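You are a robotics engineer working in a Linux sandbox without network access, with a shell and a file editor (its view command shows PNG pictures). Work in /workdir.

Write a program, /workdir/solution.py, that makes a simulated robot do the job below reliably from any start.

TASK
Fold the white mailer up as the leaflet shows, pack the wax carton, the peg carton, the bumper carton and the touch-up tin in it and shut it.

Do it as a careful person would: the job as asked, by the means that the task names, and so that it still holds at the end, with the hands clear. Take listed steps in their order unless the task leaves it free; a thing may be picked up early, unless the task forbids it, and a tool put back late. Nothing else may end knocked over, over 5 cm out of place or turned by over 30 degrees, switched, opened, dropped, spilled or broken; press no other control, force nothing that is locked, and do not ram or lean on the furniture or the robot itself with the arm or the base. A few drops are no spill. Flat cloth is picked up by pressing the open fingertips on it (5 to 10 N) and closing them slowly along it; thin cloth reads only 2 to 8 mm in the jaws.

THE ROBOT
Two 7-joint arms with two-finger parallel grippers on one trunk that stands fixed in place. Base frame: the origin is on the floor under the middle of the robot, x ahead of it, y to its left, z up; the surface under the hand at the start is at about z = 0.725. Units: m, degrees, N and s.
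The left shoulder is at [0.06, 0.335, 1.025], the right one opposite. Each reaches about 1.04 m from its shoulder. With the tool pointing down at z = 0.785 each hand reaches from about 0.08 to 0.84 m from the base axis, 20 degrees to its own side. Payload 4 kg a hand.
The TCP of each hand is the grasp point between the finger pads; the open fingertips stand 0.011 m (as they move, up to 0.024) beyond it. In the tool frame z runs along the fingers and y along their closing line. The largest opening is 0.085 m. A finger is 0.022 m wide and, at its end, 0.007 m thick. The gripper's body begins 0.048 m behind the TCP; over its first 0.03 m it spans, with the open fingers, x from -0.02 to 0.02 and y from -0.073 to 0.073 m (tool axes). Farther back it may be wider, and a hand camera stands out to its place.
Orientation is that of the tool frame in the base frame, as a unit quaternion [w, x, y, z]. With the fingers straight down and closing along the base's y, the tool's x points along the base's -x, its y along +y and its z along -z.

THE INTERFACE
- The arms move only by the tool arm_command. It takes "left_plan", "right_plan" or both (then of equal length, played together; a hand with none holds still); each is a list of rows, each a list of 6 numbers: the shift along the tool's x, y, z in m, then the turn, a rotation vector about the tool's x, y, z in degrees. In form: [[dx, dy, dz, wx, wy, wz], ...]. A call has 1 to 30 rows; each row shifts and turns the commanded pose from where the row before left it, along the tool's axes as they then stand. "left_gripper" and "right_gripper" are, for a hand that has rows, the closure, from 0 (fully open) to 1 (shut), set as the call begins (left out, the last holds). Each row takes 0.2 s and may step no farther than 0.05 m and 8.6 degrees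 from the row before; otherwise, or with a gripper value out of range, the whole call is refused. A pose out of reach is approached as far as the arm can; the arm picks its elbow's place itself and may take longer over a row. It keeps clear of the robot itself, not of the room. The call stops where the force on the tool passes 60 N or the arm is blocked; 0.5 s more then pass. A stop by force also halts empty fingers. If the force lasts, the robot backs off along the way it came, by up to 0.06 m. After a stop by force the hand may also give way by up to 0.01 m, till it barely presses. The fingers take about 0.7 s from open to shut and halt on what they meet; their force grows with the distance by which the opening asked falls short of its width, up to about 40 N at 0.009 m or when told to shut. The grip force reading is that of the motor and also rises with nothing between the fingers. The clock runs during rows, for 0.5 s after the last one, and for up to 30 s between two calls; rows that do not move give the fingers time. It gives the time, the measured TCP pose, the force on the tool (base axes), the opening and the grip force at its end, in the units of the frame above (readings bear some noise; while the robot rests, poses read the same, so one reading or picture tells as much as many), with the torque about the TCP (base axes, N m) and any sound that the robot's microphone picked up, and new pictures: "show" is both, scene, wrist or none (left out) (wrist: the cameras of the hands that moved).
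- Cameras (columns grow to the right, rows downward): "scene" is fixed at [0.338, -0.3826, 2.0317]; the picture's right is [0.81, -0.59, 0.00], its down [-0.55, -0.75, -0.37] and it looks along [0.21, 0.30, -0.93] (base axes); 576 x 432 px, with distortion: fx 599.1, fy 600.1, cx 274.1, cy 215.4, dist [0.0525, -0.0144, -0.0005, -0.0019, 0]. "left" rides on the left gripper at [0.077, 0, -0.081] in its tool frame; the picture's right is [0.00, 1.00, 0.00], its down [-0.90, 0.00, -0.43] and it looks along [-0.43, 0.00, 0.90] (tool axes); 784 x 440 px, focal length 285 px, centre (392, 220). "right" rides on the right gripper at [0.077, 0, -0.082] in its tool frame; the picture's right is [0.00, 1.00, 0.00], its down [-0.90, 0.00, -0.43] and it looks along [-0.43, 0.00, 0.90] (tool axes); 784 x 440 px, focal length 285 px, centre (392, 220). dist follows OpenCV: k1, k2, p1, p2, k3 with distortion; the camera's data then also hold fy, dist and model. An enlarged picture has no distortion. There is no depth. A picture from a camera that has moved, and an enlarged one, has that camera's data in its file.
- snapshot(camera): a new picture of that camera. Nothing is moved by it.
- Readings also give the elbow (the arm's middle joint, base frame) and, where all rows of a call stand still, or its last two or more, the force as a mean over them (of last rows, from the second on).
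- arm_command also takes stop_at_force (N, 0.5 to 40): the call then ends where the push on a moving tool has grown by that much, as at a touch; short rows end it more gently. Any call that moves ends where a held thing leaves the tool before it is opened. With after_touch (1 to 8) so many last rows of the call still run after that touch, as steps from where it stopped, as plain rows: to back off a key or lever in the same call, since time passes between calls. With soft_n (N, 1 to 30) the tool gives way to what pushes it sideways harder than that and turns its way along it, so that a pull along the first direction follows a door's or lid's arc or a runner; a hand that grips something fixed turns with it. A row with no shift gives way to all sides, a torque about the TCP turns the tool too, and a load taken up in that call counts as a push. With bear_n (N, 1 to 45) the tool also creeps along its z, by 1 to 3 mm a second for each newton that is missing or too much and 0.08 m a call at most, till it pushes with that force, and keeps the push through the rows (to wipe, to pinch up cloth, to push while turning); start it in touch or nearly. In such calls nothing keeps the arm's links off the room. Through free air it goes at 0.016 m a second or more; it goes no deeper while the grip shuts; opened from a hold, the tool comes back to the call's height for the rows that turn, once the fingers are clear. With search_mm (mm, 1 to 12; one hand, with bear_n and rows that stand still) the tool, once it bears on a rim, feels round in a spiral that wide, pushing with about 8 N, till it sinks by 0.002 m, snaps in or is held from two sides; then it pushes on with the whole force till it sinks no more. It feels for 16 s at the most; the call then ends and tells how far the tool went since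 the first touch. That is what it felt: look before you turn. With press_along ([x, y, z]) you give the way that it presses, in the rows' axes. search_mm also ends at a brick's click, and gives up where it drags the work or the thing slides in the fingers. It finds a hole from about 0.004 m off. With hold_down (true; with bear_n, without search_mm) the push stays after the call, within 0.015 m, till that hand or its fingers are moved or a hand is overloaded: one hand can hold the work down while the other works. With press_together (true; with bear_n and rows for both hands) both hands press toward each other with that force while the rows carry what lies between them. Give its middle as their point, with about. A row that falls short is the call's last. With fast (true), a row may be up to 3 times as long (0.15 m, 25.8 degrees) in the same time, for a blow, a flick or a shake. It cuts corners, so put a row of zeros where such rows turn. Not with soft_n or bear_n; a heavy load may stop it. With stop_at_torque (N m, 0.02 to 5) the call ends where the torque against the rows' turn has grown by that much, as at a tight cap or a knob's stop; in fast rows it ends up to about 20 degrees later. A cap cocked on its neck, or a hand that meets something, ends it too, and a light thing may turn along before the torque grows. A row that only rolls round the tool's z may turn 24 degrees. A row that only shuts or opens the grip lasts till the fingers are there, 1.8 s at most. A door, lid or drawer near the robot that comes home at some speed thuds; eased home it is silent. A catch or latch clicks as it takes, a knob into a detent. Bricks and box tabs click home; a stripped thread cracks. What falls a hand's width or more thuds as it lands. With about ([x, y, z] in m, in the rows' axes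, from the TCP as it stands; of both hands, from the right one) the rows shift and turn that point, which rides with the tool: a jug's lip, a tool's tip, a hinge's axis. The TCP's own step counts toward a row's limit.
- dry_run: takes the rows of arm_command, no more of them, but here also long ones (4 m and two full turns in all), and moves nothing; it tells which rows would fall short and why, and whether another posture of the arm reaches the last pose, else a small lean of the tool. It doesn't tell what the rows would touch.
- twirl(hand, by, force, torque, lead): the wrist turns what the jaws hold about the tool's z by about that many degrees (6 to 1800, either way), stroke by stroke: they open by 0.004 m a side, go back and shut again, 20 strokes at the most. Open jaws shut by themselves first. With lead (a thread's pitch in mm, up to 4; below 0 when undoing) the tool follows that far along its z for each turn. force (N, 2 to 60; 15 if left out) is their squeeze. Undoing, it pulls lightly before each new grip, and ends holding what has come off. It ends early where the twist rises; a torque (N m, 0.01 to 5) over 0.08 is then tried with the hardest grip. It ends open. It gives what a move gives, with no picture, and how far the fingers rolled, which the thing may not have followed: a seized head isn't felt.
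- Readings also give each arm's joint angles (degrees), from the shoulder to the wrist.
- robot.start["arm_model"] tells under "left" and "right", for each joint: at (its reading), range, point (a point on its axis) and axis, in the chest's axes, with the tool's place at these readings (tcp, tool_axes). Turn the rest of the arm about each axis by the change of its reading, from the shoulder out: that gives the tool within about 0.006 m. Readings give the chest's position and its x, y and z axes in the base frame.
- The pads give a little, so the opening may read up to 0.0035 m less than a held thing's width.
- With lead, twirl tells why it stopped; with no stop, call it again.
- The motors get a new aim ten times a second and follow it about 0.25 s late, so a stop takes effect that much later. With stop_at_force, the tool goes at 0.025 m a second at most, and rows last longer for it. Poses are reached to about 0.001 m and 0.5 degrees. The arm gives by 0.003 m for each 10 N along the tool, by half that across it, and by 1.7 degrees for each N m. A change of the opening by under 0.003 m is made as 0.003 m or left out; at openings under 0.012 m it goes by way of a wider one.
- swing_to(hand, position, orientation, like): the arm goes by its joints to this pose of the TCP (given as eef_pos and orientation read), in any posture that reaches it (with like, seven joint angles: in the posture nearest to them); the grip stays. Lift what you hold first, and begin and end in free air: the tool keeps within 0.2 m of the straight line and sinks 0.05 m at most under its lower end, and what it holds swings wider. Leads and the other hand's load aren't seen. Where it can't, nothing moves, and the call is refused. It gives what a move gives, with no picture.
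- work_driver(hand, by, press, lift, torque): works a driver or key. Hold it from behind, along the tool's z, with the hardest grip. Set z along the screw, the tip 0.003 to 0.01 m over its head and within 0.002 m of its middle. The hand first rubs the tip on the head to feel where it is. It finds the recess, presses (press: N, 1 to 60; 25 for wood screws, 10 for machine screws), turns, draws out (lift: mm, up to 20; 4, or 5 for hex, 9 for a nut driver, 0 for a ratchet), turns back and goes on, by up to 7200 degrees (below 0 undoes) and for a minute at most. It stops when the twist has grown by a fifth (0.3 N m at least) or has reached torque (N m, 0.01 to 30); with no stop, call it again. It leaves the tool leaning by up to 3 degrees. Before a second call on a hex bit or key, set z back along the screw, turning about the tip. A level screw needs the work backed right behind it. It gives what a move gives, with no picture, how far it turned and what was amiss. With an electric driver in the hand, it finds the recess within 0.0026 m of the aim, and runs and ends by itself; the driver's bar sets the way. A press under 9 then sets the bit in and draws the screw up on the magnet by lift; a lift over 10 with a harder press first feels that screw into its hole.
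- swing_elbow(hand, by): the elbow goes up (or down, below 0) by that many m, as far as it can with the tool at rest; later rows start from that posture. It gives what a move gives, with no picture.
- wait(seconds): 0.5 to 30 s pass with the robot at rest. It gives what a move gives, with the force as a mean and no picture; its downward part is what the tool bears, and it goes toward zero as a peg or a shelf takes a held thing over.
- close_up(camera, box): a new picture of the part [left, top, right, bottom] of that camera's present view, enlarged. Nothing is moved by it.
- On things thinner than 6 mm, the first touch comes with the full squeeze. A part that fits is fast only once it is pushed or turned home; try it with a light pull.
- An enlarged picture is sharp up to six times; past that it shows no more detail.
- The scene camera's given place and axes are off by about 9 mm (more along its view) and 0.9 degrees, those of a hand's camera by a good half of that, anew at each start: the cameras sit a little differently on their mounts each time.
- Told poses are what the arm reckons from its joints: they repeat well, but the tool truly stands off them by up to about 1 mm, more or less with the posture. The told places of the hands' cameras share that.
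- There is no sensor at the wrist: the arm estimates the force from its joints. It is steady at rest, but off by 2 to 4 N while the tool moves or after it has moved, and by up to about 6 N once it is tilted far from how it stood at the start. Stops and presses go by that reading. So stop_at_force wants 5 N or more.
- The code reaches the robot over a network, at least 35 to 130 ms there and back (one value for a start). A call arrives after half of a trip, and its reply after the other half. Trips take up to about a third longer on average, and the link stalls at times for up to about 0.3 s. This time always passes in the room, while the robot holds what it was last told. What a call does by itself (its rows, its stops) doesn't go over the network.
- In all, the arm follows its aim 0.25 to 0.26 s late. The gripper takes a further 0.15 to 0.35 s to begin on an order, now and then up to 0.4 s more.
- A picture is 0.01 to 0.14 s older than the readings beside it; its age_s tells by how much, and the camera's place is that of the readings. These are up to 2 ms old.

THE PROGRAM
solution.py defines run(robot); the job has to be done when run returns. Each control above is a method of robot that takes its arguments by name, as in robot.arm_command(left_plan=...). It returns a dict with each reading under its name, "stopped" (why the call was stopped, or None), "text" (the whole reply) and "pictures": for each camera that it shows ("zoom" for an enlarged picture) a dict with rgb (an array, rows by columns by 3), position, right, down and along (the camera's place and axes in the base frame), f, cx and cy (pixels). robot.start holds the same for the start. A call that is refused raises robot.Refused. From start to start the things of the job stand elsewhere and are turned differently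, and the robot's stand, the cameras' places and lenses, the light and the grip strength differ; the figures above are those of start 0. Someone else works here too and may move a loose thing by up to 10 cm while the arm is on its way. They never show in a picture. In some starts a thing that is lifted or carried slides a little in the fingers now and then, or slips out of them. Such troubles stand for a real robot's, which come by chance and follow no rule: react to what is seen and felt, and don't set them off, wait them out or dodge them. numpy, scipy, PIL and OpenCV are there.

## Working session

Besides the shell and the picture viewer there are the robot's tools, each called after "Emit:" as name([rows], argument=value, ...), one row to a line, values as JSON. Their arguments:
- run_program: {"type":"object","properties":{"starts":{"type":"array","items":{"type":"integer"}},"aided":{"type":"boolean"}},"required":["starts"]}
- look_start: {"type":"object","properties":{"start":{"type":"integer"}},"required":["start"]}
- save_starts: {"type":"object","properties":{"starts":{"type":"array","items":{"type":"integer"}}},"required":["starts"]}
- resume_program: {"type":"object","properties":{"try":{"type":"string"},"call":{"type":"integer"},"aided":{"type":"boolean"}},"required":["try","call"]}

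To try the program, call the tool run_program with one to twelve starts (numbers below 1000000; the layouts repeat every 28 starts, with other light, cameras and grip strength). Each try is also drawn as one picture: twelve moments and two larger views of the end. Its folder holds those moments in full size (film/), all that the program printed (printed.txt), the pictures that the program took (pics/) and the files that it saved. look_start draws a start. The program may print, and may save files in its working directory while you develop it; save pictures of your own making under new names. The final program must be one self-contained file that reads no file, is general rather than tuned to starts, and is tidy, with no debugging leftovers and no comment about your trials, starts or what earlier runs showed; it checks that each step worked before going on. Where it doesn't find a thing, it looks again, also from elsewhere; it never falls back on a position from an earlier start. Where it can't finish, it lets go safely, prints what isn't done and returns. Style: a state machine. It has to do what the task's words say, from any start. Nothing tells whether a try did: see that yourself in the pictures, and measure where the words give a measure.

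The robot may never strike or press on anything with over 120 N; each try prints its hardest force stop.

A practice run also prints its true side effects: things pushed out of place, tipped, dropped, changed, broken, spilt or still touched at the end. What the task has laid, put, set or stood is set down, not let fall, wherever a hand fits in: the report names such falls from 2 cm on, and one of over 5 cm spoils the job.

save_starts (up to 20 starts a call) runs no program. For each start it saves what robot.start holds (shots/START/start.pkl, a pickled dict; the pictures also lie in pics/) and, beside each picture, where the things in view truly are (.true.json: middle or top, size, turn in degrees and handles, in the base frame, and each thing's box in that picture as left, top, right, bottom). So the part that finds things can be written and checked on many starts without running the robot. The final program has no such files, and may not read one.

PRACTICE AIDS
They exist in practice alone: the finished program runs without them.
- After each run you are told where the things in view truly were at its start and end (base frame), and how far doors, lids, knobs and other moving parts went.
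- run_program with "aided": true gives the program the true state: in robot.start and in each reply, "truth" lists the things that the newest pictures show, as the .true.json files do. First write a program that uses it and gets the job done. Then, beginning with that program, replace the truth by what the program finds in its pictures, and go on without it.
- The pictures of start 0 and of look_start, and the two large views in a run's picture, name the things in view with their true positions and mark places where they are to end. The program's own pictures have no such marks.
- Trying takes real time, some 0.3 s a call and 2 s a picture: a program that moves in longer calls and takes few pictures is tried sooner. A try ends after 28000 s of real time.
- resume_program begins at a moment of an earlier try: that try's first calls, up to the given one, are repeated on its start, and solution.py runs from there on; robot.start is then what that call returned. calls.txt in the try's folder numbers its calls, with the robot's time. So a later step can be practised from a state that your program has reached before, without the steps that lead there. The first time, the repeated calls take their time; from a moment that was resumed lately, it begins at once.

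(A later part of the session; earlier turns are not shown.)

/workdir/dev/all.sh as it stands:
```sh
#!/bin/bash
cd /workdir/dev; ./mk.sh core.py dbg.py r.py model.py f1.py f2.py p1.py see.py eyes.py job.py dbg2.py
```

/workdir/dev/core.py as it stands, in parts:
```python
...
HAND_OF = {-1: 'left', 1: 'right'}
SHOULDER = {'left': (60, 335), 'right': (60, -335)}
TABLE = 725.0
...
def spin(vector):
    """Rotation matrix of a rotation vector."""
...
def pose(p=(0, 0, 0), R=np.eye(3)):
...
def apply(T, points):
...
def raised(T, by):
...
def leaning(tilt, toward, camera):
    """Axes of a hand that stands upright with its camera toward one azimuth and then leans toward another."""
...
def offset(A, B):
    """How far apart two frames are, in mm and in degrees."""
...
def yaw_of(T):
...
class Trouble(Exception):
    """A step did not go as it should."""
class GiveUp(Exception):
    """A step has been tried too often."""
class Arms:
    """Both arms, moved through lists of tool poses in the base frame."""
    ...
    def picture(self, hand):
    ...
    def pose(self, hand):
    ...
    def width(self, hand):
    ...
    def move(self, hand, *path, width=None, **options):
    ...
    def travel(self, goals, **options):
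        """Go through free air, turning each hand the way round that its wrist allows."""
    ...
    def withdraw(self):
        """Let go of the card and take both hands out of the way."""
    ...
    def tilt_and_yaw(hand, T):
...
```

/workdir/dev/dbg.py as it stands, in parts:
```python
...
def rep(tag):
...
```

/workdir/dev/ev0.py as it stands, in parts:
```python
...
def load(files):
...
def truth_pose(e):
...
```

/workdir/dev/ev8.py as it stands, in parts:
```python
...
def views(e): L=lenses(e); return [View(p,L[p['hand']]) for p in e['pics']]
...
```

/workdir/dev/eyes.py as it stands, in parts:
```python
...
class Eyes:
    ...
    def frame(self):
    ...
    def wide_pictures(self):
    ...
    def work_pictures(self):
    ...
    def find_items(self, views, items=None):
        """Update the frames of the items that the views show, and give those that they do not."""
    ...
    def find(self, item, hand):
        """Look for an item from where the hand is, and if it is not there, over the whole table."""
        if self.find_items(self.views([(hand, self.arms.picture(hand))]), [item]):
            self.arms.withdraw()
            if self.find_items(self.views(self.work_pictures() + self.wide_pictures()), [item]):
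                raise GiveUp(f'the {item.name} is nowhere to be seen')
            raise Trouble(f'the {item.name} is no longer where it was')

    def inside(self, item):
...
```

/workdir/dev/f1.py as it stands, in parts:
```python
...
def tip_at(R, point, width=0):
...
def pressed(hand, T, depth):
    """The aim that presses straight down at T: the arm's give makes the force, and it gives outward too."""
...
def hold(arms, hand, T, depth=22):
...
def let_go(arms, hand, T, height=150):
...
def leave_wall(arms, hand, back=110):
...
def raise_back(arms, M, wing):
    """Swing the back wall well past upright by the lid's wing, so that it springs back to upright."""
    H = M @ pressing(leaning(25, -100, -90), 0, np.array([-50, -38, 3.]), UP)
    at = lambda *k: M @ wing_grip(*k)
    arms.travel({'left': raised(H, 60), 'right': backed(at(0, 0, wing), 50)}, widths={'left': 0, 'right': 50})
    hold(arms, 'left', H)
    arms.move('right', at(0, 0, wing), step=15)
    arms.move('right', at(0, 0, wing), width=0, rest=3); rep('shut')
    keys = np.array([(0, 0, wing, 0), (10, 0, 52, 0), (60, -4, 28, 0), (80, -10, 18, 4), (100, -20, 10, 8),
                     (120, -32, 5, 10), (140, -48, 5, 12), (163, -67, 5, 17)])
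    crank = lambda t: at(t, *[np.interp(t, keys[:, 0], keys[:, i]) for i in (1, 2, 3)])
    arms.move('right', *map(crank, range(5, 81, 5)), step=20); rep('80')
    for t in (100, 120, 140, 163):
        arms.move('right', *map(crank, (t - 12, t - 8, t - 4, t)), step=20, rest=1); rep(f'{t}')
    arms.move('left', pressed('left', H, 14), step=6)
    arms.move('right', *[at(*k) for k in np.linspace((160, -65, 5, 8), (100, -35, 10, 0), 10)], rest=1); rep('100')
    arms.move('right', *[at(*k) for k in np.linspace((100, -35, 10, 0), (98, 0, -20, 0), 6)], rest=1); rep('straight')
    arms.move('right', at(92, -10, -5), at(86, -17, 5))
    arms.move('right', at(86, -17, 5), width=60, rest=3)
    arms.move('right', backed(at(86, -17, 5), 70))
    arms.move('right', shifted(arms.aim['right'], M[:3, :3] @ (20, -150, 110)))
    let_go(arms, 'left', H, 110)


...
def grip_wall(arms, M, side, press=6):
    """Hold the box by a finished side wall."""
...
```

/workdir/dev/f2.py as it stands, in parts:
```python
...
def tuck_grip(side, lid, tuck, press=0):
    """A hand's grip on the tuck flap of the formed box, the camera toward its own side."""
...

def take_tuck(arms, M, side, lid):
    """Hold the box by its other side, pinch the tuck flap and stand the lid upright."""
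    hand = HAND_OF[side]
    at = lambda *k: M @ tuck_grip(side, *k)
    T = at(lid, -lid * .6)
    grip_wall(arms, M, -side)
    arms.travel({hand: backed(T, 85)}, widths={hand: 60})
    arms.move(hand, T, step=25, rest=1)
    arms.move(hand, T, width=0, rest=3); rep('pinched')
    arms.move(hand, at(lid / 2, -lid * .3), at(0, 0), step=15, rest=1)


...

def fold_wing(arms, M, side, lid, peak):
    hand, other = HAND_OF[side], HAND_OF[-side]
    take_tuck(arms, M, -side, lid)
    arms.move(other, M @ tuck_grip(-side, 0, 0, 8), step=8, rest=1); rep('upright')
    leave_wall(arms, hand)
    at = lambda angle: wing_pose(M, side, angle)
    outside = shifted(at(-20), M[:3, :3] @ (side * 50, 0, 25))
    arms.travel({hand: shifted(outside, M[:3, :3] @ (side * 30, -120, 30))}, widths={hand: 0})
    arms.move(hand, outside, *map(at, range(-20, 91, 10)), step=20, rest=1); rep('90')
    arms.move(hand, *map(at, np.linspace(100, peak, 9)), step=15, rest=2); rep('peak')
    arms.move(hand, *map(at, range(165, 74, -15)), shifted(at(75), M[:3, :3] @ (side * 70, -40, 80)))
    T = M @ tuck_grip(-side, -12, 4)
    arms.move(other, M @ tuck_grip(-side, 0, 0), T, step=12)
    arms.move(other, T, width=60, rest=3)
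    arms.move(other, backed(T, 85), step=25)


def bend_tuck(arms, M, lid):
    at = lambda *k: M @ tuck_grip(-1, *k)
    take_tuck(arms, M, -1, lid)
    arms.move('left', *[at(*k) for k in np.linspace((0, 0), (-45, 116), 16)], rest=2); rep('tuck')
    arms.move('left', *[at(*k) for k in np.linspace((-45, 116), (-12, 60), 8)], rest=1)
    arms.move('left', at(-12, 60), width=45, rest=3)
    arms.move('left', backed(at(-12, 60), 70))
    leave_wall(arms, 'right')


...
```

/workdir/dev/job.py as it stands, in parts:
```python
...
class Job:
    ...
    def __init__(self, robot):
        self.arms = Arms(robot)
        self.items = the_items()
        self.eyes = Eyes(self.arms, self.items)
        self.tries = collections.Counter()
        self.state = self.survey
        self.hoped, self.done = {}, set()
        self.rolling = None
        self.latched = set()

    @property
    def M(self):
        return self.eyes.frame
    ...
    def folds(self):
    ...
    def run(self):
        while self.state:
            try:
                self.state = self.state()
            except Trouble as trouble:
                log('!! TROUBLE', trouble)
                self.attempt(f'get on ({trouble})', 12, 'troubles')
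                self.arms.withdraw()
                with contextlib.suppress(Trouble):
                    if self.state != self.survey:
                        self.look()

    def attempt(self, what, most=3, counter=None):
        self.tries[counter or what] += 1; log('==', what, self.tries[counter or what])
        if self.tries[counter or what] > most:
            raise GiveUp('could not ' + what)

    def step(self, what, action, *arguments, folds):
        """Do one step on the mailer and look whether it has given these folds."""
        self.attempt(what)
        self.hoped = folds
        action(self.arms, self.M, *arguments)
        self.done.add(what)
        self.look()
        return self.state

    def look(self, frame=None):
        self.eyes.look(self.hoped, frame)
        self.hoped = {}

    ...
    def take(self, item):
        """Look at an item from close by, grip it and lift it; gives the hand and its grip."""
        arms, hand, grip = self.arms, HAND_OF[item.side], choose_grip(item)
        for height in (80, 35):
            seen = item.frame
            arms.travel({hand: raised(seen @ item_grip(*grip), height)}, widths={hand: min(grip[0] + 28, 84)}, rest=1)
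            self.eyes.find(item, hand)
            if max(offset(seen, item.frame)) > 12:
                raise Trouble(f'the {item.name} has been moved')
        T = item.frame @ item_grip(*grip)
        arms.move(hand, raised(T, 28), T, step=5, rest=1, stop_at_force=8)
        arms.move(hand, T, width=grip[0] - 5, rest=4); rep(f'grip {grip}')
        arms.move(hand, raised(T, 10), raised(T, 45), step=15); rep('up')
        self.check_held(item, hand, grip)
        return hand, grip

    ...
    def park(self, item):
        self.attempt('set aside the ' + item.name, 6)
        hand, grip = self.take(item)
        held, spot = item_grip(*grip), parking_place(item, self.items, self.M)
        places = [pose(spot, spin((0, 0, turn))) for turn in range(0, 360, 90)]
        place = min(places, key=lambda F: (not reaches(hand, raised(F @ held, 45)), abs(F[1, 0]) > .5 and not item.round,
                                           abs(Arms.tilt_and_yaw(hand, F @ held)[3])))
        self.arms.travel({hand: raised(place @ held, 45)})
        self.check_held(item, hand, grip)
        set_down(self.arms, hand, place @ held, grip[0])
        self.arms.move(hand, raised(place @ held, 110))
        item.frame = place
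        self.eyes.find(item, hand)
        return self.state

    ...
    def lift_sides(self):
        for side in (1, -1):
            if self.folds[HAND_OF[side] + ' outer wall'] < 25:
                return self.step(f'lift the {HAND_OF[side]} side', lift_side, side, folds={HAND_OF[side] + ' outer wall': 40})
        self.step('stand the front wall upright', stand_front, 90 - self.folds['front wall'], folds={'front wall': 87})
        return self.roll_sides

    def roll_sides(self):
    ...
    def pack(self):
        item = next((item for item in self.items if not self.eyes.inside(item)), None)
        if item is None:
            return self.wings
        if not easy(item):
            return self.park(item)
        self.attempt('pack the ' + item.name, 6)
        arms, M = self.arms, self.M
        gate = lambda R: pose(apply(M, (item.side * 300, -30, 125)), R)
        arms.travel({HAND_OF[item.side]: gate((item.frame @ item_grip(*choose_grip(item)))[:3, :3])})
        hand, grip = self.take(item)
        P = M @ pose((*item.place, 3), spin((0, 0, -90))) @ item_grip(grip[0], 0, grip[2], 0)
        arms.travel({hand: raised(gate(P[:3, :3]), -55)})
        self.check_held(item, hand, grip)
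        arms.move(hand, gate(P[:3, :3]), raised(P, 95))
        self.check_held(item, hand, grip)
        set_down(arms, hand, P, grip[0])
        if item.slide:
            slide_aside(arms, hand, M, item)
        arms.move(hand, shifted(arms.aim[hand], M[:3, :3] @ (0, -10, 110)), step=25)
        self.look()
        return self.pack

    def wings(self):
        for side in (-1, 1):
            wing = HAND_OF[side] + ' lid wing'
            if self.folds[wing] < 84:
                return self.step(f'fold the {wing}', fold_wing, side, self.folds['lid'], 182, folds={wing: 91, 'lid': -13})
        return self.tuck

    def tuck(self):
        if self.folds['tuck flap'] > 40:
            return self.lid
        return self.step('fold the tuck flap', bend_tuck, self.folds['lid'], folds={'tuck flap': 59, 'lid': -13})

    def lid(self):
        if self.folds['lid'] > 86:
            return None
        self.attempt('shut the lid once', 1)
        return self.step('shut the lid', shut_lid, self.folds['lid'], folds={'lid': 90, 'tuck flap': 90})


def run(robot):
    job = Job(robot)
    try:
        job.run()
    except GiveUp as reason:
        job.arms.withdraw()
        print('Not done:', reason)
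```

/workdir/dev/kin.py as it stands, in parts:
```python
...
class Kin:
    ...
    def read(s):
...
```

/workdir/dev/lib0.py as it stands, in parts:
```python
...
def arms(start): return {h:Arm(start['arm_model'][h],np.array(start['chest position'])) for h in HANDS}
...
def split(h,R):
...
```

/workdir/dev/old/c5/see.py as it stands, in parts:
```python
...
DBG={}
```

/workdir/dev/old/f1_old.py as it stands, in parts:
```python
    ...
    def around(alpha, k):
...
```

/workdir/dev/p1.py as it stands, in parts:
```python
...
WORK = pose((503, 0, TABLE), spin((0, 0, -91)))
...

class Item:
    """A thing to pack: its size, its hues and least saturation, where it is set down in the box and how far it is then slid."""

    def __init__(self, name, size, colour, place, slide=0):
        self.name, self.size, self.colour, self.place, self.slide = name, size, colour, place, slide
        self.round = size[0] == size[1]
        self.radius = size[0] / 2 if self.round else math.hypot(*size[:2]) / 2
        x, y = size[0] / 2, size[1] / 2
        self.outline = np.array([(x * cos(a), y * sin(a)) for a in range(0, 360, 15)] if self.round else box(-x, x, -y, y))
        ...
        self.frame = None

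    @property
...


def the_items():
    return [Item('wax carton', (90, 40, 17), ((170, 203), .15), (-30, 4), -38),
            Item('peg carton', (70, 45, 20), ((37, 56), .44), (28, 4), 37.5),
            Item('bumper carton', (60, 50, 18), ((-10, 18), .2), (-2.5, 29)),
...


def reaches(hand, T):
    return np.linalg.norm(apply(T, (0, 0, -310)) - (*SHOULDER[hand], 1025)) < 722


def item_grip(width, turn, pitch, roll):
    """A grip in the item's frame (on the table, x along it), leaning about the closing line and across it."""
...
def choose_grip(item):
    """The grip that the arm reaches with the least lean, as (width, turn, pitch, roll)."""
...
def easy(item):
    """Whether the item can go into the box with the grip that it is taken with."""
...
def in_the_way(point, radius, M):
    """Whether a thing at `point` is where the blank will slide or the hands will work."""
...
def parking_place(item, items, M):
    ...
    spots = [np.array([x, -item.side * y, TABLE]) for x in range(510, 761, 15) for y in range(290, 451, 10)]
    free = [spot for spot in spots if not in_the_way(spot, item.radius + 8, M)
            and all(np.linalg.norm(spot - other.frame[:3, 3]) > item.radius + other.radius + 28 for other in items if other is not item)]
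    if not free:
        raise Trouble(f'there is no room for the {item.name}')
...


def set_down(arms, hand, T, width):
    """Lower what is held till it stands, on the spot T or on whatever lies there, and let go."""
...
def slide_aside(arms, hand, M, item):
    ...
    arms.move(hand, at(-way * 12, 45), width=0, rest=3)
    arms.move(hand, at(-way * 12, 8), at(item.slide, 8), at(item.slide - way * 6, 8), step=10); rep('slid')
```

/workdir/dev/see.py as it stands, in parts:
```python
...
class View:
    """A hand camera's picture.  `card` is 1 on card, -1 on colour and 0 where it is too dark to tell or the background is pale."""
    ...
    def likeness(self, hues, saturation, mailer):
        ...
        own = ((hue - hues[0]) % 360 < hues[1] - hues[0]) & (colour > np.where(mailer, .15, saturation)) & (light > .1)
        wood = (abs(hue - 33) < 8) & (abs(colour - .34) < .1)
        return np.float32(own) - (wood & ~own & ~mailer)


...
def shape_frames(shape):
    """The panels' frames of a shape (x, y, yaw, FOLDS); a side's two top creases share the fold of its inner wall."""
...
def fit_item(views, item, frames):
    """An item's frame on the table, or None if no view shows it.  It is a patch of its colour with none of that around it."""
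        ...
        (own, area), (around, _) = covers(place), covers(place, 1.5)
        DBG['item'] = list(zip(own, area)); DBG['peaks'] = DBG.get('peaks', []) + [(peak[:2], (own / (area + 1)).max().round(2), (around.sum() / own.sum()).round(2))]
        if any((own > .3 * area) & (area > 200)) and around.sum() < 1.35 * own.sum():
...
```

```bash
cd /workdir/dev; cat ev1.py | head -30; cat > ev10.py <<'E'
from ev8 import *
import glob,warnings; warnings.simplefilter('ignore')
items=the_items(); it=items[1]
def variant(top,sat,h0):
    def likeness(self, hues, saturation, mailer):
        hue, colour, light = cv2.split(cv2.cvtColor(cv2.GaussianBlur(self.rgb, (0, 0), .7), cv2.COLOR_RGB2HSV))
        own = ((hue - h0) % 360 < hues[1] - h0) & (colour > np.where(mailer, .15, sat)) & (light > .1)
        wood = (hue>25)&(hue<top) & (abs(colour - .34) < .1)
        return np.float32(own) - (wood & ~own & ~mailer)
    return likeness
for f in sorted(glob.glob('/tmp/ds/05[01]_*.pk'))[int(sys.argv[1])::2]:
    E=pickle.load(open(f,'rb')); truth={}; n=0
    for i,e in enumerate(E):
        truth.update(e['truth'])
        if 'state' not in e: continue
        sh=e['state']['shape']
        if i==0: bias=sh[:2]-truth_pose(e)[:2]
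        if e['tag'] not in ('survey','find peg carton') or n>2: continue
        n+=1; V=views(e)[:1 if i else 99]; o=[]
        for v in ((41,.44,37),(37.5,.44,37),(37.5,.39,37.5)):
            View.likeness=variant(*v); DBG['peaks']=[]; F=fit_item(V,it,shape_frames(sh)); t=truth[it.name]
            if F is None: o.append('None'); continue
            d=F[:2,3]-np.array(t['centre'][:2])*1000-bias[:2]; w=(yaw_of(F)-t['yaw']+90)%180-90
            o.append(f"{d[0]:.0f},{d[1]:.0f},{w:.0f} {DBG['peaks'][-1][1]:.2f}{'*'*(len(DBG['peaks'])-1)}")
        print(f[-5:-3],e['tag'][0],' | '.join(o),flush=True)
E
(python3 ev10.py 0 > /tmp/e0 & python3 ev10.py 1 > /tmp/e1; wait; paste /tmp/e0 /tmp/e1)
```

```text
from ev0 import *
import time,collections
g=load(['core.py','model.py','f1.py','f2.py','p1.py','see.py']); globals().update({k:v for k,v in g.items() if not k.startswith('__')})
np.set_printoptions(precision=1,suppress=True,linewidth=170)
def draw(views,shape,out='/tmp/a.png',cols=2,z=2,box=(200,0,600,330)):
    ims=[];fr=shape_frames(shape)
    for v in views:
        x0,y0,x1,y1=box; im=cv2.resize(np.uint8(np.clip(190*v.rgb*(.6+.4*v.clear[...,None]),0,255))[y0:y1,x0:x1],None,fx=z,fy=z,interpolation=cv2.INTER_CUBIC).copy()
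        f,o,p,_=find_rim(v,fr,2); px=v.pixels(rim_in_room(fr,v.camera))
        for q,ok in zip(px,f): cv2.circle(im,tuple(np.int32(((q-(x0,y0)+.5)*z-.5)*8)),8 if ok else 4,(0,255,0) if ok else (255,0,0),-1,shift=3)
        ims.append(im)
    cv2.imwrite(out,np.vstack([np.hstack(ims[i:i+cols]) for i in range(0,len(ims),cols)])[...,::-1])
def exact_pose(e):
    # flat blank: fit the pose to all listed parts' middles
    x,y,w=truth_pose(e); A=[(0,0)];B=[(x,y)]
    for k,t in e['truth'].items():
        if k[13:] in MID: A.append(MID[k[13:]]); B.append(np.array(t['centre'][:2])*1000)
    A,B=np.array(A),np.array(B); a,b=A-A.mean(0),B-B.mean(0); w=math.degrees(math.atan2((a[:,0]*b[:,1]-a[:,1]*b[:,0]).sum(),(a*b).sum()))
    return np.r_[B.mean(0)-spin((0,0,w))[:2,:2]@A.mean(0),w]
def mids():
    S=collections.defaultdict(list)
    for n in NAMES:
        e=run(n)[0]; x,y,w=truth_pose(e)
        for k,t in e['truth'].items():
            if 'now' in t: S[k[13:]].append((np.array(t['centre'][:2])*1000-(x,y))@spin((0,0,w))[:2,:2])
    return {k:np.mean(v,0) for k,v in S.items()}
MID={k:(np.min(P[3],0)+np.max(P[3],0))/2 for k,P in PANELS.items() if 'wall' in k or k=='lid'}
if __name__=='__main__':
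    if 'mid' in sys.argv:
        for k,v in mids().items(): print(k,v,MID.get(k),end=' | ')
57 s 1,1,0 0.69 | 1,1,0 0.70 | 1,1,0 0.71	58 s -1,0,0 0.60 | -1,0,0 0.64 | -1,0,0 0.65
57 f -1,-2,0 0.66 | -1,-2,0 0.67 | -1,-2,0 0.68	58 f 0,-0,1 0.54 | 0,-1,0 0.61 | 0,-0,1 0.64
57 f -1,-2,-0 0.68 | -1,-2,-0 0.69 | -1,-2,-0 0.70	58 f None | 0,-1,1 0.46 | 0,-1,1 0.55
60 s 2,-0,0 0.91 | 2,-0,0 0.93 | 2,-0,0 0.91	58 s -1,0,0 0.60 | -1,-0,0 0.65 | -1,0,1 0.66
60 f 0,-0,0 0.56 | 0,-0,0 0.63 | 0,-0,0 0.65	58 f 0,-1,1 0.53 | 0,-1,1 0.61 | 0,-1,1 0.63
60 f 0,-0,0 0.59 | 0,-0,0 0.65 | 0,-0,0 0.66	58 f None | 0,-1,1 0.45 | 0,-1,1 0.56
61 s -0,0,-1 0.73 | -0,0,-1 0.74 | -0,0,-1 0.76	62 s 1,0,0 0.62 | 1,0,0 0.69 | 1,1,0 0.72
61 f 2,-1,0 0.65 | 2,-1,0 0.67 | 2,-1,0 0.68	62 f -2,1,-0 0.65 | -2,1,-0 0.67 | -2,1,0 0.68
61 f 1,-1,0 0.66 | 1,-1,0 0.68 | 1,-1,0 0.69	62 f -3,1,-0 0.65 | -3,1,-0 0.69 | -3,1,-0 0.70
63 s -1,1,0 0.85 | -1,2,-0 0.88 | -1,2,-0 0.90	64 s 3,2,-1 0.92 | 3,2,-1 0.93 | 3,2,-1 0.94
63 f -0,2,-0 0.67 | -0,2,-0 0.67 | -0,2,-0 0.69	64 f -4,1,-0 0.64 | -4,1,-0 0.64 | -4,1,-0 0.65
63 f -0,2,-0 0.67 | -0,2,-0 0.68 | -0,2,-0 0.69	64 f -5,2,-0 0.63 | -5,2,-0 0.64 | -5,2,-0 0.64
65 s -2,2,0 0.72 | -2,2,-0 0.73 | -2,2,-0 0.72	66 s 1,-0,-1 0.63 | 1,-0,-1 0.68 | 1,-0,-1 0.68
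65 f 2,-3,1 0.66 | 2,-3,1 0.68 | 2,-2,0 0.69	66 f 1,1,-0 0.54 | 1,1,-0 0.62 | 1,1,-0 0.64
65 f 2,-3,-0 0.68 | 2,-3,-0 0.69 | 2,-2,0 0.70	66 f 1,1,-0 0.57 | 1,1,-0 0.63 | 1,1,-0 0.65
67 s 1,0,1 0.75 | 1,0,1 0.76 | 1,0,0 0.76	69 s 1,-0,-1 0.62 | 1,-0,-1 0.66 | 1,-1,-1 0.69
67 f -1,-0,0 0.60 | -1,-0,0 0.65 | -1,-0,0 0.66	69 f 2,0,0 0.53 | 2,0,0 0.61 | 2,0,0 0.63
67 f -1,-0,-0 0.62 | -1,-0,0 0.66 | -2,-0,-0 0.67	69 f 3,0,-0 0.37 | 3,0,-0 0.50 | 2,0,-0 0.58
70 s 1,2,0 0.60 | 1,2,0 0.65 | 1,2,0 0.66	72 s 0,2,-0 0.72 | 0,2,-0 0.74 | 1,2,-0 0.74
70 f 0,1,0 0.57 | 0,0,0 0.63 | 0,0,0 0.64	72 f -0,0,0 0.65 | -0,0,0 0.66 | -0,0,0 0.67
70 f 0,-0,0 0.58 | 0,-0,0 0.62 | 0,-0,0 0.64	72 f -0,0,-0 0.66 | -0,0,-0 0.68 | -0,0,0 0.69
73 s 2,-0,-1 0.64 | 2,-0,-1 0.69 | 2,-0,-1 0.69	
73 f 0,-0,-1 0.52 | 0,-0,-1 0.59 | 0,0,-1 0.61	
73 f 0,-0,-1 0.55 | 0,-0,-1 0.61 | 0,-0,-1 0.62	
```

```bash
cd /workdir/runs; for d in 05[01]_*; do echo "$d: $(grep -E "LOOK|SURVEY|FIND|^== (set|pack)" $d/log.txt | grep -oE "^== (set|pack)[a-z ]+ (wax|peg|bum|tou)|^[0-9]+ [LF].*(wax|peg|bum|tou)\([-0-9,]+\)" | sed -E 's/^([0-9]+) (.).*(wax|peg|bum|tou)/\1\2 \3/; s/== set aside the /S:/; s/== pack the /P:/' | tr '\n' ' ')"; done
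```

```text
050_start57: S:wax 54F wax(750,291,180) S:bum 58F bum(773,-322,-9) P:wax P:peg P:bum P:tou 
050_start58: S:peg S:peg S:peg S:peg S:peg S:peg S:peg 
050_start60: S:bum 56F bum(629,-362,180) S:wax 60F wax(640,318,32) S:wax 101F wax(645,361,-0) S:peg 122F peg(750,290,180) P:wax P:peg P:bum P:tou 
051_start58: S:peg S:peg S:peg S:peg S:peg S:peg S:peg 
051_start61: S:bum 51F bum(704,-300,-180) P:wax P:peg P:bum P:tou 
051_start62: S:wax 63F wax(555,370,180) S:peg 84F peg(751,290,-0) P:wax P:peg P:bum P:tou 
051_start63: S:wax 54F wax(705,362,0) S:tou 76F tou(703,-290,0) P:wax P:peg P:bum P:bum P:bum P:bum P:bum P:bum P:bum 
051_start64: S:wax 34F wax(655,277,158) 51F wax(526,370,180) P:wax P:peg 736F peg(646,373,-4) P:bum P:tou 
051_start65: S:wax 49F wax(645,360,1) S:tou 69F tou(749,-290,0) P:wax P:peg 594F peg(509,487,67) P:bum P:tou 
051_start66: S:tou 51F tou(554,-339,0) S:bum 70F bum(721,-288,180) P:wax P:peg P:bum P:tou 
051_start67: S:bum 52F bum(750,-289,0) S:peg 76F peg(720,302,-0) S:tou 94F tou(509,-338,0) P:wax P:peg P:bum P:tou 
051_start69: S:tou 67F tou(748,-401,0) S:bum 91F bum(509,-380,179) S:wax 110F wax(600,370,180) P:wax P:peg P:bum P:tou 
051_start70: S:peg 54F peg(540,360,-0) S:wax 74F wax(736,290,-0) P:wax 686F wax(761,357,5) P:wax P:peg P:bum P:bum P:bum P:bum P:bum P:bum P:bum 
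051_start72: S:peg 51F peg(615,359,-1) S:bum 74F bum(750,-332,0) S:wax 97F wax(752,286,2) P:wax P:peg P:bum P:tou 
051_start73: S:bum 52F bum(645,-371,-180) P:wax P:peg P:bum P:tou 
```

```bash
cd /workdir/dev; mkdir -p old/c6; cp core.py model.py f1.py f2.py p1.py see.py eyes.py job.py dbg.py dbg2.py old/c6/
python3 - <<'E'
import re
def sub(f,a,b,n=1):
    s=open(f).read(); assert s.count(a)>=1,(f,a); assert n!=1 or s.count(a)==1,(f,a,s.count(a)); open(f,'w').write(s.replace(a,b))
sub('see.py',"wood = (abs(hue - 33) < 8) & (abs(colour - .34) < .1)","wood = (hue > 25) & (hue < 37.5) & (abs(colour - .34) < .1)")
sub('see.py',"(around.sum() / own.sum()).round(2))]","(around.sum() / (own.sum() + 1e-3)).round(2))]")
sub('p1.py',"((37, 56), .44)","((37.5, 56), .4)")
sub('p1.py','''    return np.linalg.norm(apply(T, (0, 0, -310)) - (*SHOULDER[hand], 1025)) < 722
''','''    """Whether the arm is long enough for a pose, and its last joint stays short of its end."""
    sign, (ahead, aside) = np.sign(SHOULDER[hand][1]), T[:2, 3] - SHOULDER[hand]
    last_joint = 20 + math.hypot(ahead, aside) / 5 + sign * (math.degrees(math.atan2(aside, ahead)) - Arms.tilt_and_yaw(hand, T)[3])
    return last_joint < 168 and np.linalg.norm(apply(T, (0, 0, -310)) - (*SHOULDER[hand], 1025)) < 722
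''')
sub('p1.py','''    free = [spot for spot in spots if not in_the_way(spot, item.radius + 8, M)
''','''    free = [spot for spot in spots if not in_the_way(spot, item.radius + 8, M)
            and reaches(HAND_OF[item.side], raised(pose(spot) @ item_grip(item.size[1], 180, 8, 0), 90))
''')
sub('p1.py','''    arms.move(hand, at(-way * 12, 8), at(item.slide, 8), at(item.slide - way * 6, 8), step=10); rep('slid')
''','''    arms.move(hand, at(-way * 12, 8), step=5, stop_at_force=9)
    arms.move(hand, at(item.slide, 8), at(item.slide - way * 6, 8), step=10); rep('slid')
''')
sub('p1.py','''

class Item:''','''

def draw_back(arms, M, walled):
    """Bring the part-folded mailer back to the work place: by its left wall if that is finished, else by pressing on its base."""
    if walled:
        grip_wall(arms, M, -1, 0)
        arms.move('left', WORK @ np.linalg.inv(M) @ arms.aim['left'], step=8, turn=2.5, rest=1)
        leave_wall(arms, 'left')
        return
    grip = tip_at(leaning(8, -90, -90), (0, 5, 3), 60)
    arms.travel({'right': raised(M @ grip, 130)}, widths={'right': 60})
    hold(arms, 'right', M @ grip, 12)
    arms.move('right', pressed('right', WORK @ grip, 12), step=8, turn=2.5, rest=1)
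    let_go(arms, 'right', WORK @ grip, 130)


class Item:''')
sub('f1.py','''    arms.move('right', at(86, -17, 5), width=60, rest=3)
''','''    arms.move('left', pressed('left', H, 5), step=6)
    arms.move('right', at(86, -17, 5), width=60, rest=3)
''')
sub('f2.py','''def take_tuck(arms, M, side, lid):''','''def take_tuck(arms, M, side, lid, tuck):''')
sub('f2.py','''    T = at(lid, -lid * .6)
''','''    tuck = max(tuck, -lid * .6)
    T = at(lid, tuck)
''')
sub('f2.py',"at(lid / 2, -lid * .3), at(0, 0)","at(lid / 2, tuck / 2), at(0, 0)")
sub('f2.py','''def fold_wing(arms, M, side, lid, peak):
    hand, other = HAND_OF[side], HAND_OF[-side]
    take_tuck(arms, M, -side, lid)''','''def fold_wing(arms, M, side, lid, tuck):
    """One hand holds the lid upright while the other lays a wing flat on it, so that it springs back square."""
    hand, other = HAND_OF[side], HAND_OF[-side]
    take_tuck(arms, M, -side, lid, tuck)''')
sub('f2.py',"np.linspace(100, peak, 9)","np.linspace(100, 182, 9)")
sub('f2.py','''def bend_tuck(arms, M, lid):
    at = lambda *k: M @ tuck_grip(-1, *k)
    take_tuck(arms, M, -1, lid)''','''def bend_tuck(arms, M, lid, tuck):
    at = lambda *k: M @ tuck_grip(-1, *k)
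    take_tuck(arms, M, -1, lid, tuck)''')
sub('eyes.py','''        """Look for an item from where the hand is, and if it is not there, over the whole table."""
        if self.find_items(self.views([(hand, self.arms.picture(hand))]), [item]):
            self.arms.withdraw()
            if self.find_items(self.views(self.work_pictures() + self.wide_pictures()), [item]):
                raise GiveUp(f'the {item.name} is nowhere to be seen')
            raise Trouble(f'the {item.name} is no longer where it was')
''','''        """Look for an item from where the hand is, then from higher up, then over the whole table."""
        for rise in (0, 110):
            if rise:
                self.arms.move(hand, raised(self.arms.aim[hand], rise), rest=1)
            if not self.find_items(self.views([(hand, self.arms.picture(hand))]), [item]):
                return
        self.arms.withdraw()
        if self.find_items(self.views(self.work_pictures() + self.wide_pictures()), [item]):
            raise GiveUp(f'the {item.name} is nowhere to be seen')
        raise Trouble(f'the {item.name} is no longer where it was')
''')
sub('job.py','''        self.latched = set()

''','''        self.latched = set()
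        self.held = None

''')
sub('job.py','''                self.arms.withdraw()
                with contextlib''','''                self.let_go()
                with contextlib''')
sub('job.py','''    def attempt(self''','''    def let_go(self):
        """Put an item that is still held back where it was taken, and take both hands out of the way."""
        if self.held:
            arms, (hand, T, width), self.held = self.arms, self.held, None
            with contextlib.suppress(Trouble):
                if arms.width(hand) > width - 4.5:
                    arms.move(hand, raised(arms.pose(hand), max(0, T[2, 3] + 100 - arms.pose(hand)[2, 3])), step=20)
                    arms.travel({hand: raised(T, 100)})
                    set_down(arms, hand, T, width)
        self.arms.withdraw()

    def attempt(self''')
sub('job.py','''        self.attempt(what)
        self.hoped = folds
''','''        if self.astray():
            return self.bring_back()
        self.attempt(what)
        self.hoped = folds
''')
sub('job.py','''    def look(self, frame=None):''','''    def astray(self):
        distance, angle = offset(self.M, WORK)
        return distance > 35 or angle > 7

    def bring_back(self):
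        self.attempt('bring the mailer back to the work place', 6)
        draw_back(self.arms, self.M, -1 in self.latched)
        self.look(WORK)
        return self.state

    def look(self, frame=None):''')
sub('job.py','''        arms.move(hand, raised(T, 10), raised(T, 45), step=15); rep('up')
''','''        self.held = hand, T, grip[0]
        arms.move(hand, raised(T, 10), raised(T, 45), step=15); rep('up')
''')
sub('job.py','''        set_down(self.arms, hand, place @ held, grip[0])
''','''        set_down(self.arms, hand, place @ held, grip[0])
        self.held = None
''')
sub('job.py','''        set_down(arms, hand, P, grip[0])
''','''        set_down(arms, hand, P, grip[0])
        self.held = None
''')
sub('job.py','''        self.step('stand the front wall upright', stand_front, 90 - self.folds['front wall'], folds={'front wall': 87})
        return self.roll_sides
''','''        what = 'stand the front wall upright'
        if what in self.done:
            return self.roll_sides
        return self.step(what, stand_front, 90 - self.folds['front wall'], folds={'front wall': 87})
''')
sub('job.py','''        if not easy(item):
            return self.park(item)
        self.attempt('pack''','''        if self.astray():
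            return self.bring_back()
        if not easy(item):
            return self.park(item)
        self.attempt('pack''')
sub('job.py',"fold_wing, side, self.folds['lid'], 182, folds={wing: 91, 'lid': -13})","fold_wing, side, self.folds['lid'], self.folds['tuck flap'],\n                                 folds={wing: 91, 'lid': -13, 'tuck flap': 0})")
sub('job.py',"bend_tuck, self.folds['lid'], folds","bend_tuck, self.folds['lid'], self.folds['tuck flap'], folds")
sub('job.py','''        if self.folds['lid'] > 86:
            return None
        self.attempt('shut the lid once', 1)
        return self.step('shut the lid', shut_lid, self.folds['lid'], folds={'lid': 90, 'tuck flap': 90})
''','''        self.step('shut the lid', shut_lid, self.folds['lid'], folds={'lid': 90, 'tuck flap': 90})
        return self.check_shut

    def check_shut(self):
        return None if self.folds['lid'] > 86 else self.wings
''')
sub('job.py',"        job.arms.withdraw()\n","        job.let_go()\n")
E
./all.sh
```

```text
built
```

```bash
cd /workdir/dev; python3 - <<'E'
def sub(f,a,b):
    s=open(f).read(); assert s.count(a)==1,(f,a,s.count(a)); open(f,'w').write(s.replace(a,b))
sub('job.py','''        self.step('shut the lid', shut_lid, self.folds['lid'], folds={'lid': 90, 'tuck flap': 90})
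        return self.check_shut
''','''        self.state = self.check_shut
        return self.step('shut the lid', shut_lid, self.folds['lid'], folds={'lid': 90, 'tuck flap': 90})
''')
sub('p1.py',"leaning(8, -90, -90), (0, 5, 3), 60)","leaning(0, 0, -90), (0, 5, 3), 60)")
E
./all.sh; cat > /tmp/chk.py <<'E'
import sys; sys.path.insert(0,'/workdir/dev')
from ev1 import *
items=the_items()
for it,(x,y,w) in ((items[2],(777,-353,24)),(items[2],(751,-393,26)),(items[3],(852,-109,0)),(items[3],(571,-522,0)),(items[1],(489,463,21)),(items[0],(814,140,136)),(items[1],(750,290,0)),(items[2],(750,-401,0))):
    it.frame=pose((x,y,TABLE),spin((0,0,w))); g=choose_grip(it); print(it.name,x,y,w,g,round(Arms.tilt_and_yaw(HAND_OF[it.side],it.frame@item_grip(*g))[3]),easy(it))
E
python3 /tmp/chk.py
```

```text
built
bumper carton 777 -353 24 (50, 0, -18, 0) -156 False
bumper carton 751 -393 26 (50, 0, -18, 0) -154 False
touch-up tin 852 -109 0 (50, 180, 28, 0) 0 False
touch-up tin 571 -522 0 (50, 180, 8, 0) 0 True
peg carton 489 463 21 (45, 180, 8, 0) 21 True
wax carton 814 140 136 (40, 180, -18, 0) 136 False
peg carton 750 290 0 (45, 180, 8, 0) 0 True
bumper carton 750 -401 0 (50, 180, 8, 0) 0 True
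```

Emit:
run_program(starts=[84,87,95,96,99,102,103,104,105,106,107,108], aided=true)

```text
start 84: the program ran to its end; ended at 965 s after 504 calls; force stops 0; side effects: none; picture: runs/052_start84/film.png
truly, at the start (base frame, m): white mailer middle [0.545, -0.03, 0.726], turned -66.0 degrees; wax carton middle [0.72, 0.282, 0.733], turned -137.0 degrees; white mailer inside top [0.549, -0.029, 0.728], turned -66.0 degrees; peg carton middle [0.582, 0.321, 0.735], turned 34.0 degrees; bumper carton middle [0.795, -0.277, 0.734], turned 89.0 degrees; touch-up tin middle [0.627, -0.339, 0.737], turned -21.0 degrees; white mailer right front ear middle [0.51, -0.194, 0.726], turned to -0.0 degrees (shut 90.0, open 0.0); white mailer left inner wall middle [0.456, 0.167, 0.726], turned to 0.0 degrees (shut 90.0, open 0.0); white mailer left wall top middle [0.471, 0.134, 0.726], turned to 0.0 degrees (shut 90.0, open 0.0); white mailer right outer wall middle [0.604, -0.16, 0.726], turned to 0.0 degrees (shut 90.0, open 0.0); white mailer right wall top middle [0.619, -0.194, 0.726], turned to 0.0 degrees (shut 90.0, open 0.0); white mailer right inner wall middle [0.634, -0.228, 0.726], turned to 0.0 degrees (shut 90.0, open 0.0); white mailer left outer wall middle [0.486, 0.099, 0.726], turned to 0.0 degrees (shut 90.0, open 0.0); white mailer left back ear middle [0.58, 0.134, 0.726], turned to 0.0 degrees (shut 90.0, open 0.0); white mailer front wall middle [0.454, -0.072, 0.726], turned to 0.0 degrees (shut 90.0, open 0.0); white mailer left lid wing middle [0.677, 0.164, 0.726], turned to 0.0 degrees (shut 90.0, open 0.0)
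truly, at the end (base frame, m): white mailer left wall top middle [0.52, 0.104, 0.794], turned to 92.8 degrees (shut 90.0, open 0.0); white mailer right wall top middle [0.52, -0.106, 0.794], turned to 93.4 degrees (shut 90.0, open 0.0); white mailer lid middle [0.52, -0.001, 0.792], turned to 90.9 degrees (shut 90.0, open 0.0); white mailer left lid wing middle [0.52, 0.096, 0.767], turned to 90.2 degrees (shut 90.0, open 0.0); white mailer right lid wing middle [0.52, -0.098, 0.767], turned to 90.1 degrees (shut 90.0, open 0.0); white mailer left outer wall middle [0.52, 0.108, 0.761], turned to 89.6 degrees (shut 90.0, open 0.0); white mailer left inner wall middle [0.52, 0.1, 0.761], turned to 86.6 degrees (shut 90.0, open 0.0); white mailer right outer wall middle [0.52, -0.109, 0.761], turned to 89.6 degrees (shut 90.0, open 0.0); white mailer right inner wall middle [0.52, -0.102, 0.761], turned to 86.0 degrees (shut 90.0, open 0.0); white mailer front wall middle [0.453, -0.001, 0.76], turned to 89.2 degrees (shut 90.0, open 0.0); white mailer tuck flap middle [0.456, -0.001, 0.759], turned to 88.7 degrees (shut 90.0, open 0.0); white mailer back wall middle [0.586, -0.001, 0.761], turned to 91.1 degrees (shut 90.0, open 0.0)
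truly, parts that move: white mailer right front ear turns from 90 (shut) to 0 (open) degrees: -0 at the start, -76.8 to 158.4 on the way, 89.6 at the end; white mailer left inner wall turns from 90 (shut) to 0 (open) degrees: 0 at the start, 0 to 111.3 on the way, 86.6 at the end; white mailer left wall top turns from 90 (shut) to 0 (open) degrees: 0 at the start, -0.1 to 98.1 on the way, 92.8 at the end; white mailer right outer wall turns from 90 (shut) to 0 (open) degrees: 0 at the start, -0.3 to 90.4 on the way, 89.6 at the end; white mailer right wall top turns from 90 (shut) to 0 (open) degrees: 0 at the start, -0.1 to 98.8 on the way, 93.4 at the end; white mailer right inner wall turns from 90 (shut) to 0 (open) degrees: 0 at the start, 0 to 109.1 on the way, 86 at the end; white mailer left outer wall turns from 90 (shut) to 0 (open) degrees: 0 at the start, -0.4 to 90.4 on the way, 89.6 at the end; white mailer left back ear turns from 90 (shut) to 0 (open) degrees: 0 at the start, -39.7 to 155.6 on the way, 89.6 at the end

start 87: the program ran to its end; ended at 1046 s after 515 calls; force stops 0; side effects: none; picture: runs/052_start87/film.png
truly, at the start (base frame, m): white mailer middle [0.614, -0.044, 0.726], turned -81.0 degrees; wax carton middle [0.604, 0.351, 0.733], turned -59.0 degrees; white mailer inside top [0.617, -0.044, 0.728], turned -81.0 degrees; peg carton middle [0.747, 0.235, 0.735], turned 112.0 degrees; bumper carton middle [0.722, -0.409, 0.734], turned -55.0 degrees; touch-up tin middle [0.545, -0.345, 0.737], turned -153.0 degrees; white mailer left inner wall middle [0.579, 0.17, 0.726], turned to 0.0 degrees (shut 90.0, open 0.0); white mailer left wall top middle [0.585, 0.133, 0.726], turned to 0.0 degrees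 (shut 90.0, open 0.0); white mailer left outer wall middle [0.591, 0.096, 0.726], turned to 0.0 degrees (shut 90.0, open 0.0); white mailer left back ear middle [0.69, 0.105, 0.726], turned to 0.0 degrees (shut 90.0, open 0.0); white mailer left front ear middle [0.494, 0.073, 0.726], turned to -0.0 degrees (shut 90.0, open 0.0); white mailer right front ear middle [0.537, -0.193, 0.726], turned to -0.0 degrees (shut 90.0, open 0.0); white mailer left lid wing middle [0.792, 0.109, 0.726], turned to 0.0 degrees (shut 90.0, open 0.0); white mailer right inner wall middle [0.648, -0.258, 0.726], turned to 0.0 degrees (shut 90.0, open 0.0); white mailer right wall top middle [0.643, -0.222, 0.726], turned to 0.0 degrees (shut 90.0, open 0.0); white mailer right outer wall middle [0.636, -0.185, 0.726], turned to 0.0 degrees (shut 90.0, open 0.0)
truly, at the end (base frame, m): white mailer left wall top middle [0.514, 0.096, 0.795], turned to 89.0 degrees (shut 90.0, open 0.0); white mailer right wall top middle [0.518, -0.114, 0.794], turned to 92.2 degrees (shut 90.0, open 0.0); white mailer lid middle [0.516, -0.009, 0.792], turned to 90.9 degrees (shut 90.0, open 0.0); white mailer right lid wing middle [0.518, -0.106, 0.767], turned to 90.5 degrees (shut 90.0, open 0.0); white mailer left lid wing middle [0.514, 0.088, 0.767], turned to 90.6 degrees (shut 90.0, open 0.0); white mailer left outer wall middle [0.514, 0.1, 0.761], turned to 89.6 degrees (shut 90.0, open 0.0); white mailer left inner wall middle [0.514, 0.093, 0.761], turned to 90.4 degrees (shut 90.0, open 0.0); white mailer right outer wall middle [0.518, -0.117, 0.761], turned to 89.6 degrees (shut 90.0, open 0.0); white mailer right inner wall middle [0.518, -0.11, 0.761], turned to 87.2 degrees (shut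 90.0, open 0.0); white mailer front wall middle [0.449, -0.01, 0.76], turned to 89.2 degrees (shut 90.0, open 0.0); white mailer tuck flap middle [0.452, -0.01, 0.759], turned to 88.7 degrees (shut 90.0, open 0.0); white mailer back wall middle [0.582, -0.008, 0.761], turned to 91.1 degrees (shut 90.0, open 0.0)
truly, parts that move: white mailer left inner wall turns from 90 (shut) to 0 (open) degrees: 0 at the start, 0 to 111.5 on the way, 90.4 at the end; white mailer left wall top turns from 90 (shut) to 0 (open) degrees: 0 at the start, -0.1 to 91.7 on the way, 89 at the end; white mailer left outer wall turns from 90 (shut) to 0 (open) degrees: 0 at the start, -0.5 to 90.4 on the way, 89.6 at the end; white mailer left back ear turns from 90 (shut) to 0 (open) degrees: 0 at the start, -40 to 158.3 on the way, 89.6 at the end; white mailer left front ear turns from 90 (shut) to 0 (open) degrees: -0 at the start, -76.9 to 157 on the way, 89.6 at the end; white mailer right front ear turns from 90 (shut) to 0 (open) degrees: -0 at the start, -76.9 to 155.9 on the way, 89.6 at the end; white mailer left lid wing turns from 90 (shut) to 0 (open) degrees: 0 at the start, 0 to 172 on the way, 90.6 at the end; white mailer right inner wall turns from 90 (shut) to 0 (open) degrees: 0 at the start, 0 to 109.7 on the way, 87.2 at the end

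start 95: the program ran to its end; ended at 980 s after 509 calls; force stops 0; side effects: none; picture: runs/052_start95/film.png
truly, at the start (base frame, m): white mailer middle [0.56, -0.016, 0.726], turned -67.0 degrees; wax carton middle [0.599, 0.387, 0.733], turned 4.0 degrees; white mailer inside top [0.564, -0.015, 0.728], turned -67.0 degrees; peg carton middle [0.703, 0.286, 0.735], turned -53.0 degrees; bumper carton middle [0.839, -0.29, 0.734], turned 172.0 degrees; touch-up tin middle [0.516, -0.282, 0.737], turned 180.0 degrees; white mailer left inner wall middle [0.476, 0.183, 0.726], turned to 0.0 degrees (shut 90.0, open 0.0); white mailer left wall top middle [0.49, 0.15, 0.726], turned to 0.0 degrees (shut 90.0, open 0.0); white mailer left back ear middle [0.599, 0.146, 0.726], turned to 0.0 degrees (shut 90.0, open 0.0); white mailer left outer wall middle [0.505, 0.115, 0.726], turned to 0.0 degrees (shut 90.0, open 0.0); white mailer left lid wing middle [0.698, 0.174, 0.726], turned to 0.0 degrees (shut 90.0, open 0.0); white mailer right front ear middle [0.521, -0.179, 0.726], turned to -0.0 degrees (shut 90.0, open 0.0); white mailer left front ear middle [0.416, 0.07, 0.726], turned to -0.0 degrees (shut 90.0, open 0.0); white mailer right wall top middle [0.63, -0.182, 0.726], turned to 0.0 degrees (shut 90.0, open 0.0); white mailer right inner wall middle [0.644, -0.216, 0.726], turned to 0.0 degrees (shut 90.0, open 0.0); white mailer right outer wall middle [0.615, -0.148, 0.726], turned to 0.0 degrees (shut 90.0, open 0.0)
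truly, at the end (base frame, m): white mailer left wall top middle [0.524, 0.107, 0.794], turned to 90.4 degrees (shut 90.0, open 0.0); white mailer right wall top middle [0.52, -0.104, 0.795], turned to 88.8 degrees (shut 90.0, open 0.0); white mailer lid middle [0.522, 0.002, 0.792], turned to 90.9 degrees (shut 90.0, open 0.0); white mailer left lid wing middle [0.524, 0.098, 0.767], turned to 90.3 degrees (shut 90.0, open 0.0); white mailer right lid wing middle [0.52, -0.095, 0.767], turned to 90.4 degrees (shut 90.0, open 0.0); white mailer left outer wall middle [0.524, 0.11, 0.761], turned to 89.6 degrees (shut 90.0, open 0.0); white mailer left inner wall middle [0.524, 0.103, 0.761], turned to 89.0 degrees (shut 90.0, open 0.0); white mailer right outer wall middle [0.52, -0.107, 0.761], turned to 89.6 degrees (shut 90.0, open 0.0); white mailer right inner wall middle [0.52, -0.1, 0.761], turned to 90.6 degrees (shut 90.0, open 0.0); white mailer front wall middle [0.455, 0.003, 0.76], turned to 89.2 degrees (shut 90.0, open 0.0); white mailer tuck flap middle [0.458, 0.003, 0.759], turned to 88.7 degrees (shut 90.0, open 0.0); white mailer back wall middle [0.588, 0.0, 0.761], turned to 91.1 degrees (shut 90.0, open 0.0)
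truly, parts that move: white mailer left inner wall turns from 90 (shut) to 0 (open) degrees: 0 at the start, 0 to 112.2 on the way, 89 at the end; white mailer left wall top turns from 90 (shut) to 0 (open) degrees: 0 at the start, -0.1 to 93.6 on the way, 90.4 at the end; white mailer left back ear turns from 90 (shut) to 0 (open) degrees: 0 at the start, -31.9 to 154.2 on the way, 89.6 at the end; white mailer left outer wall turns from 90 (shut) to 0 (open) degrees: 0 at the start, -0.6 to 90.4 on the way, 89.6 at the end; white mailer left lid wing turns from 90 (shut) to 0 (open) degrees: 0 at the start, 0 to 172 on the way, 90.3 at the end; white mailer right front ear turns from 90 (shut) to 0 (open) degrees: -0 at the start, -76.8 to 158.1 on the way, 89.6 at the end; white mailer left front ear turns from 90 (shut) to 0 (open) degrees: -0 at the start, -76.8 to 156.3 on the way, 89.6 at the end; white mailer right wall top turns from 90 (shut) to 0 (open) degrees: 0 at the start, -0.1 to 98.6 on the way, 88.8 at the end

start 96: the program ran to its end; ended at 997 s after 492 calls; force stops 0; side effects: none; picture: runs/052_start96/film.png
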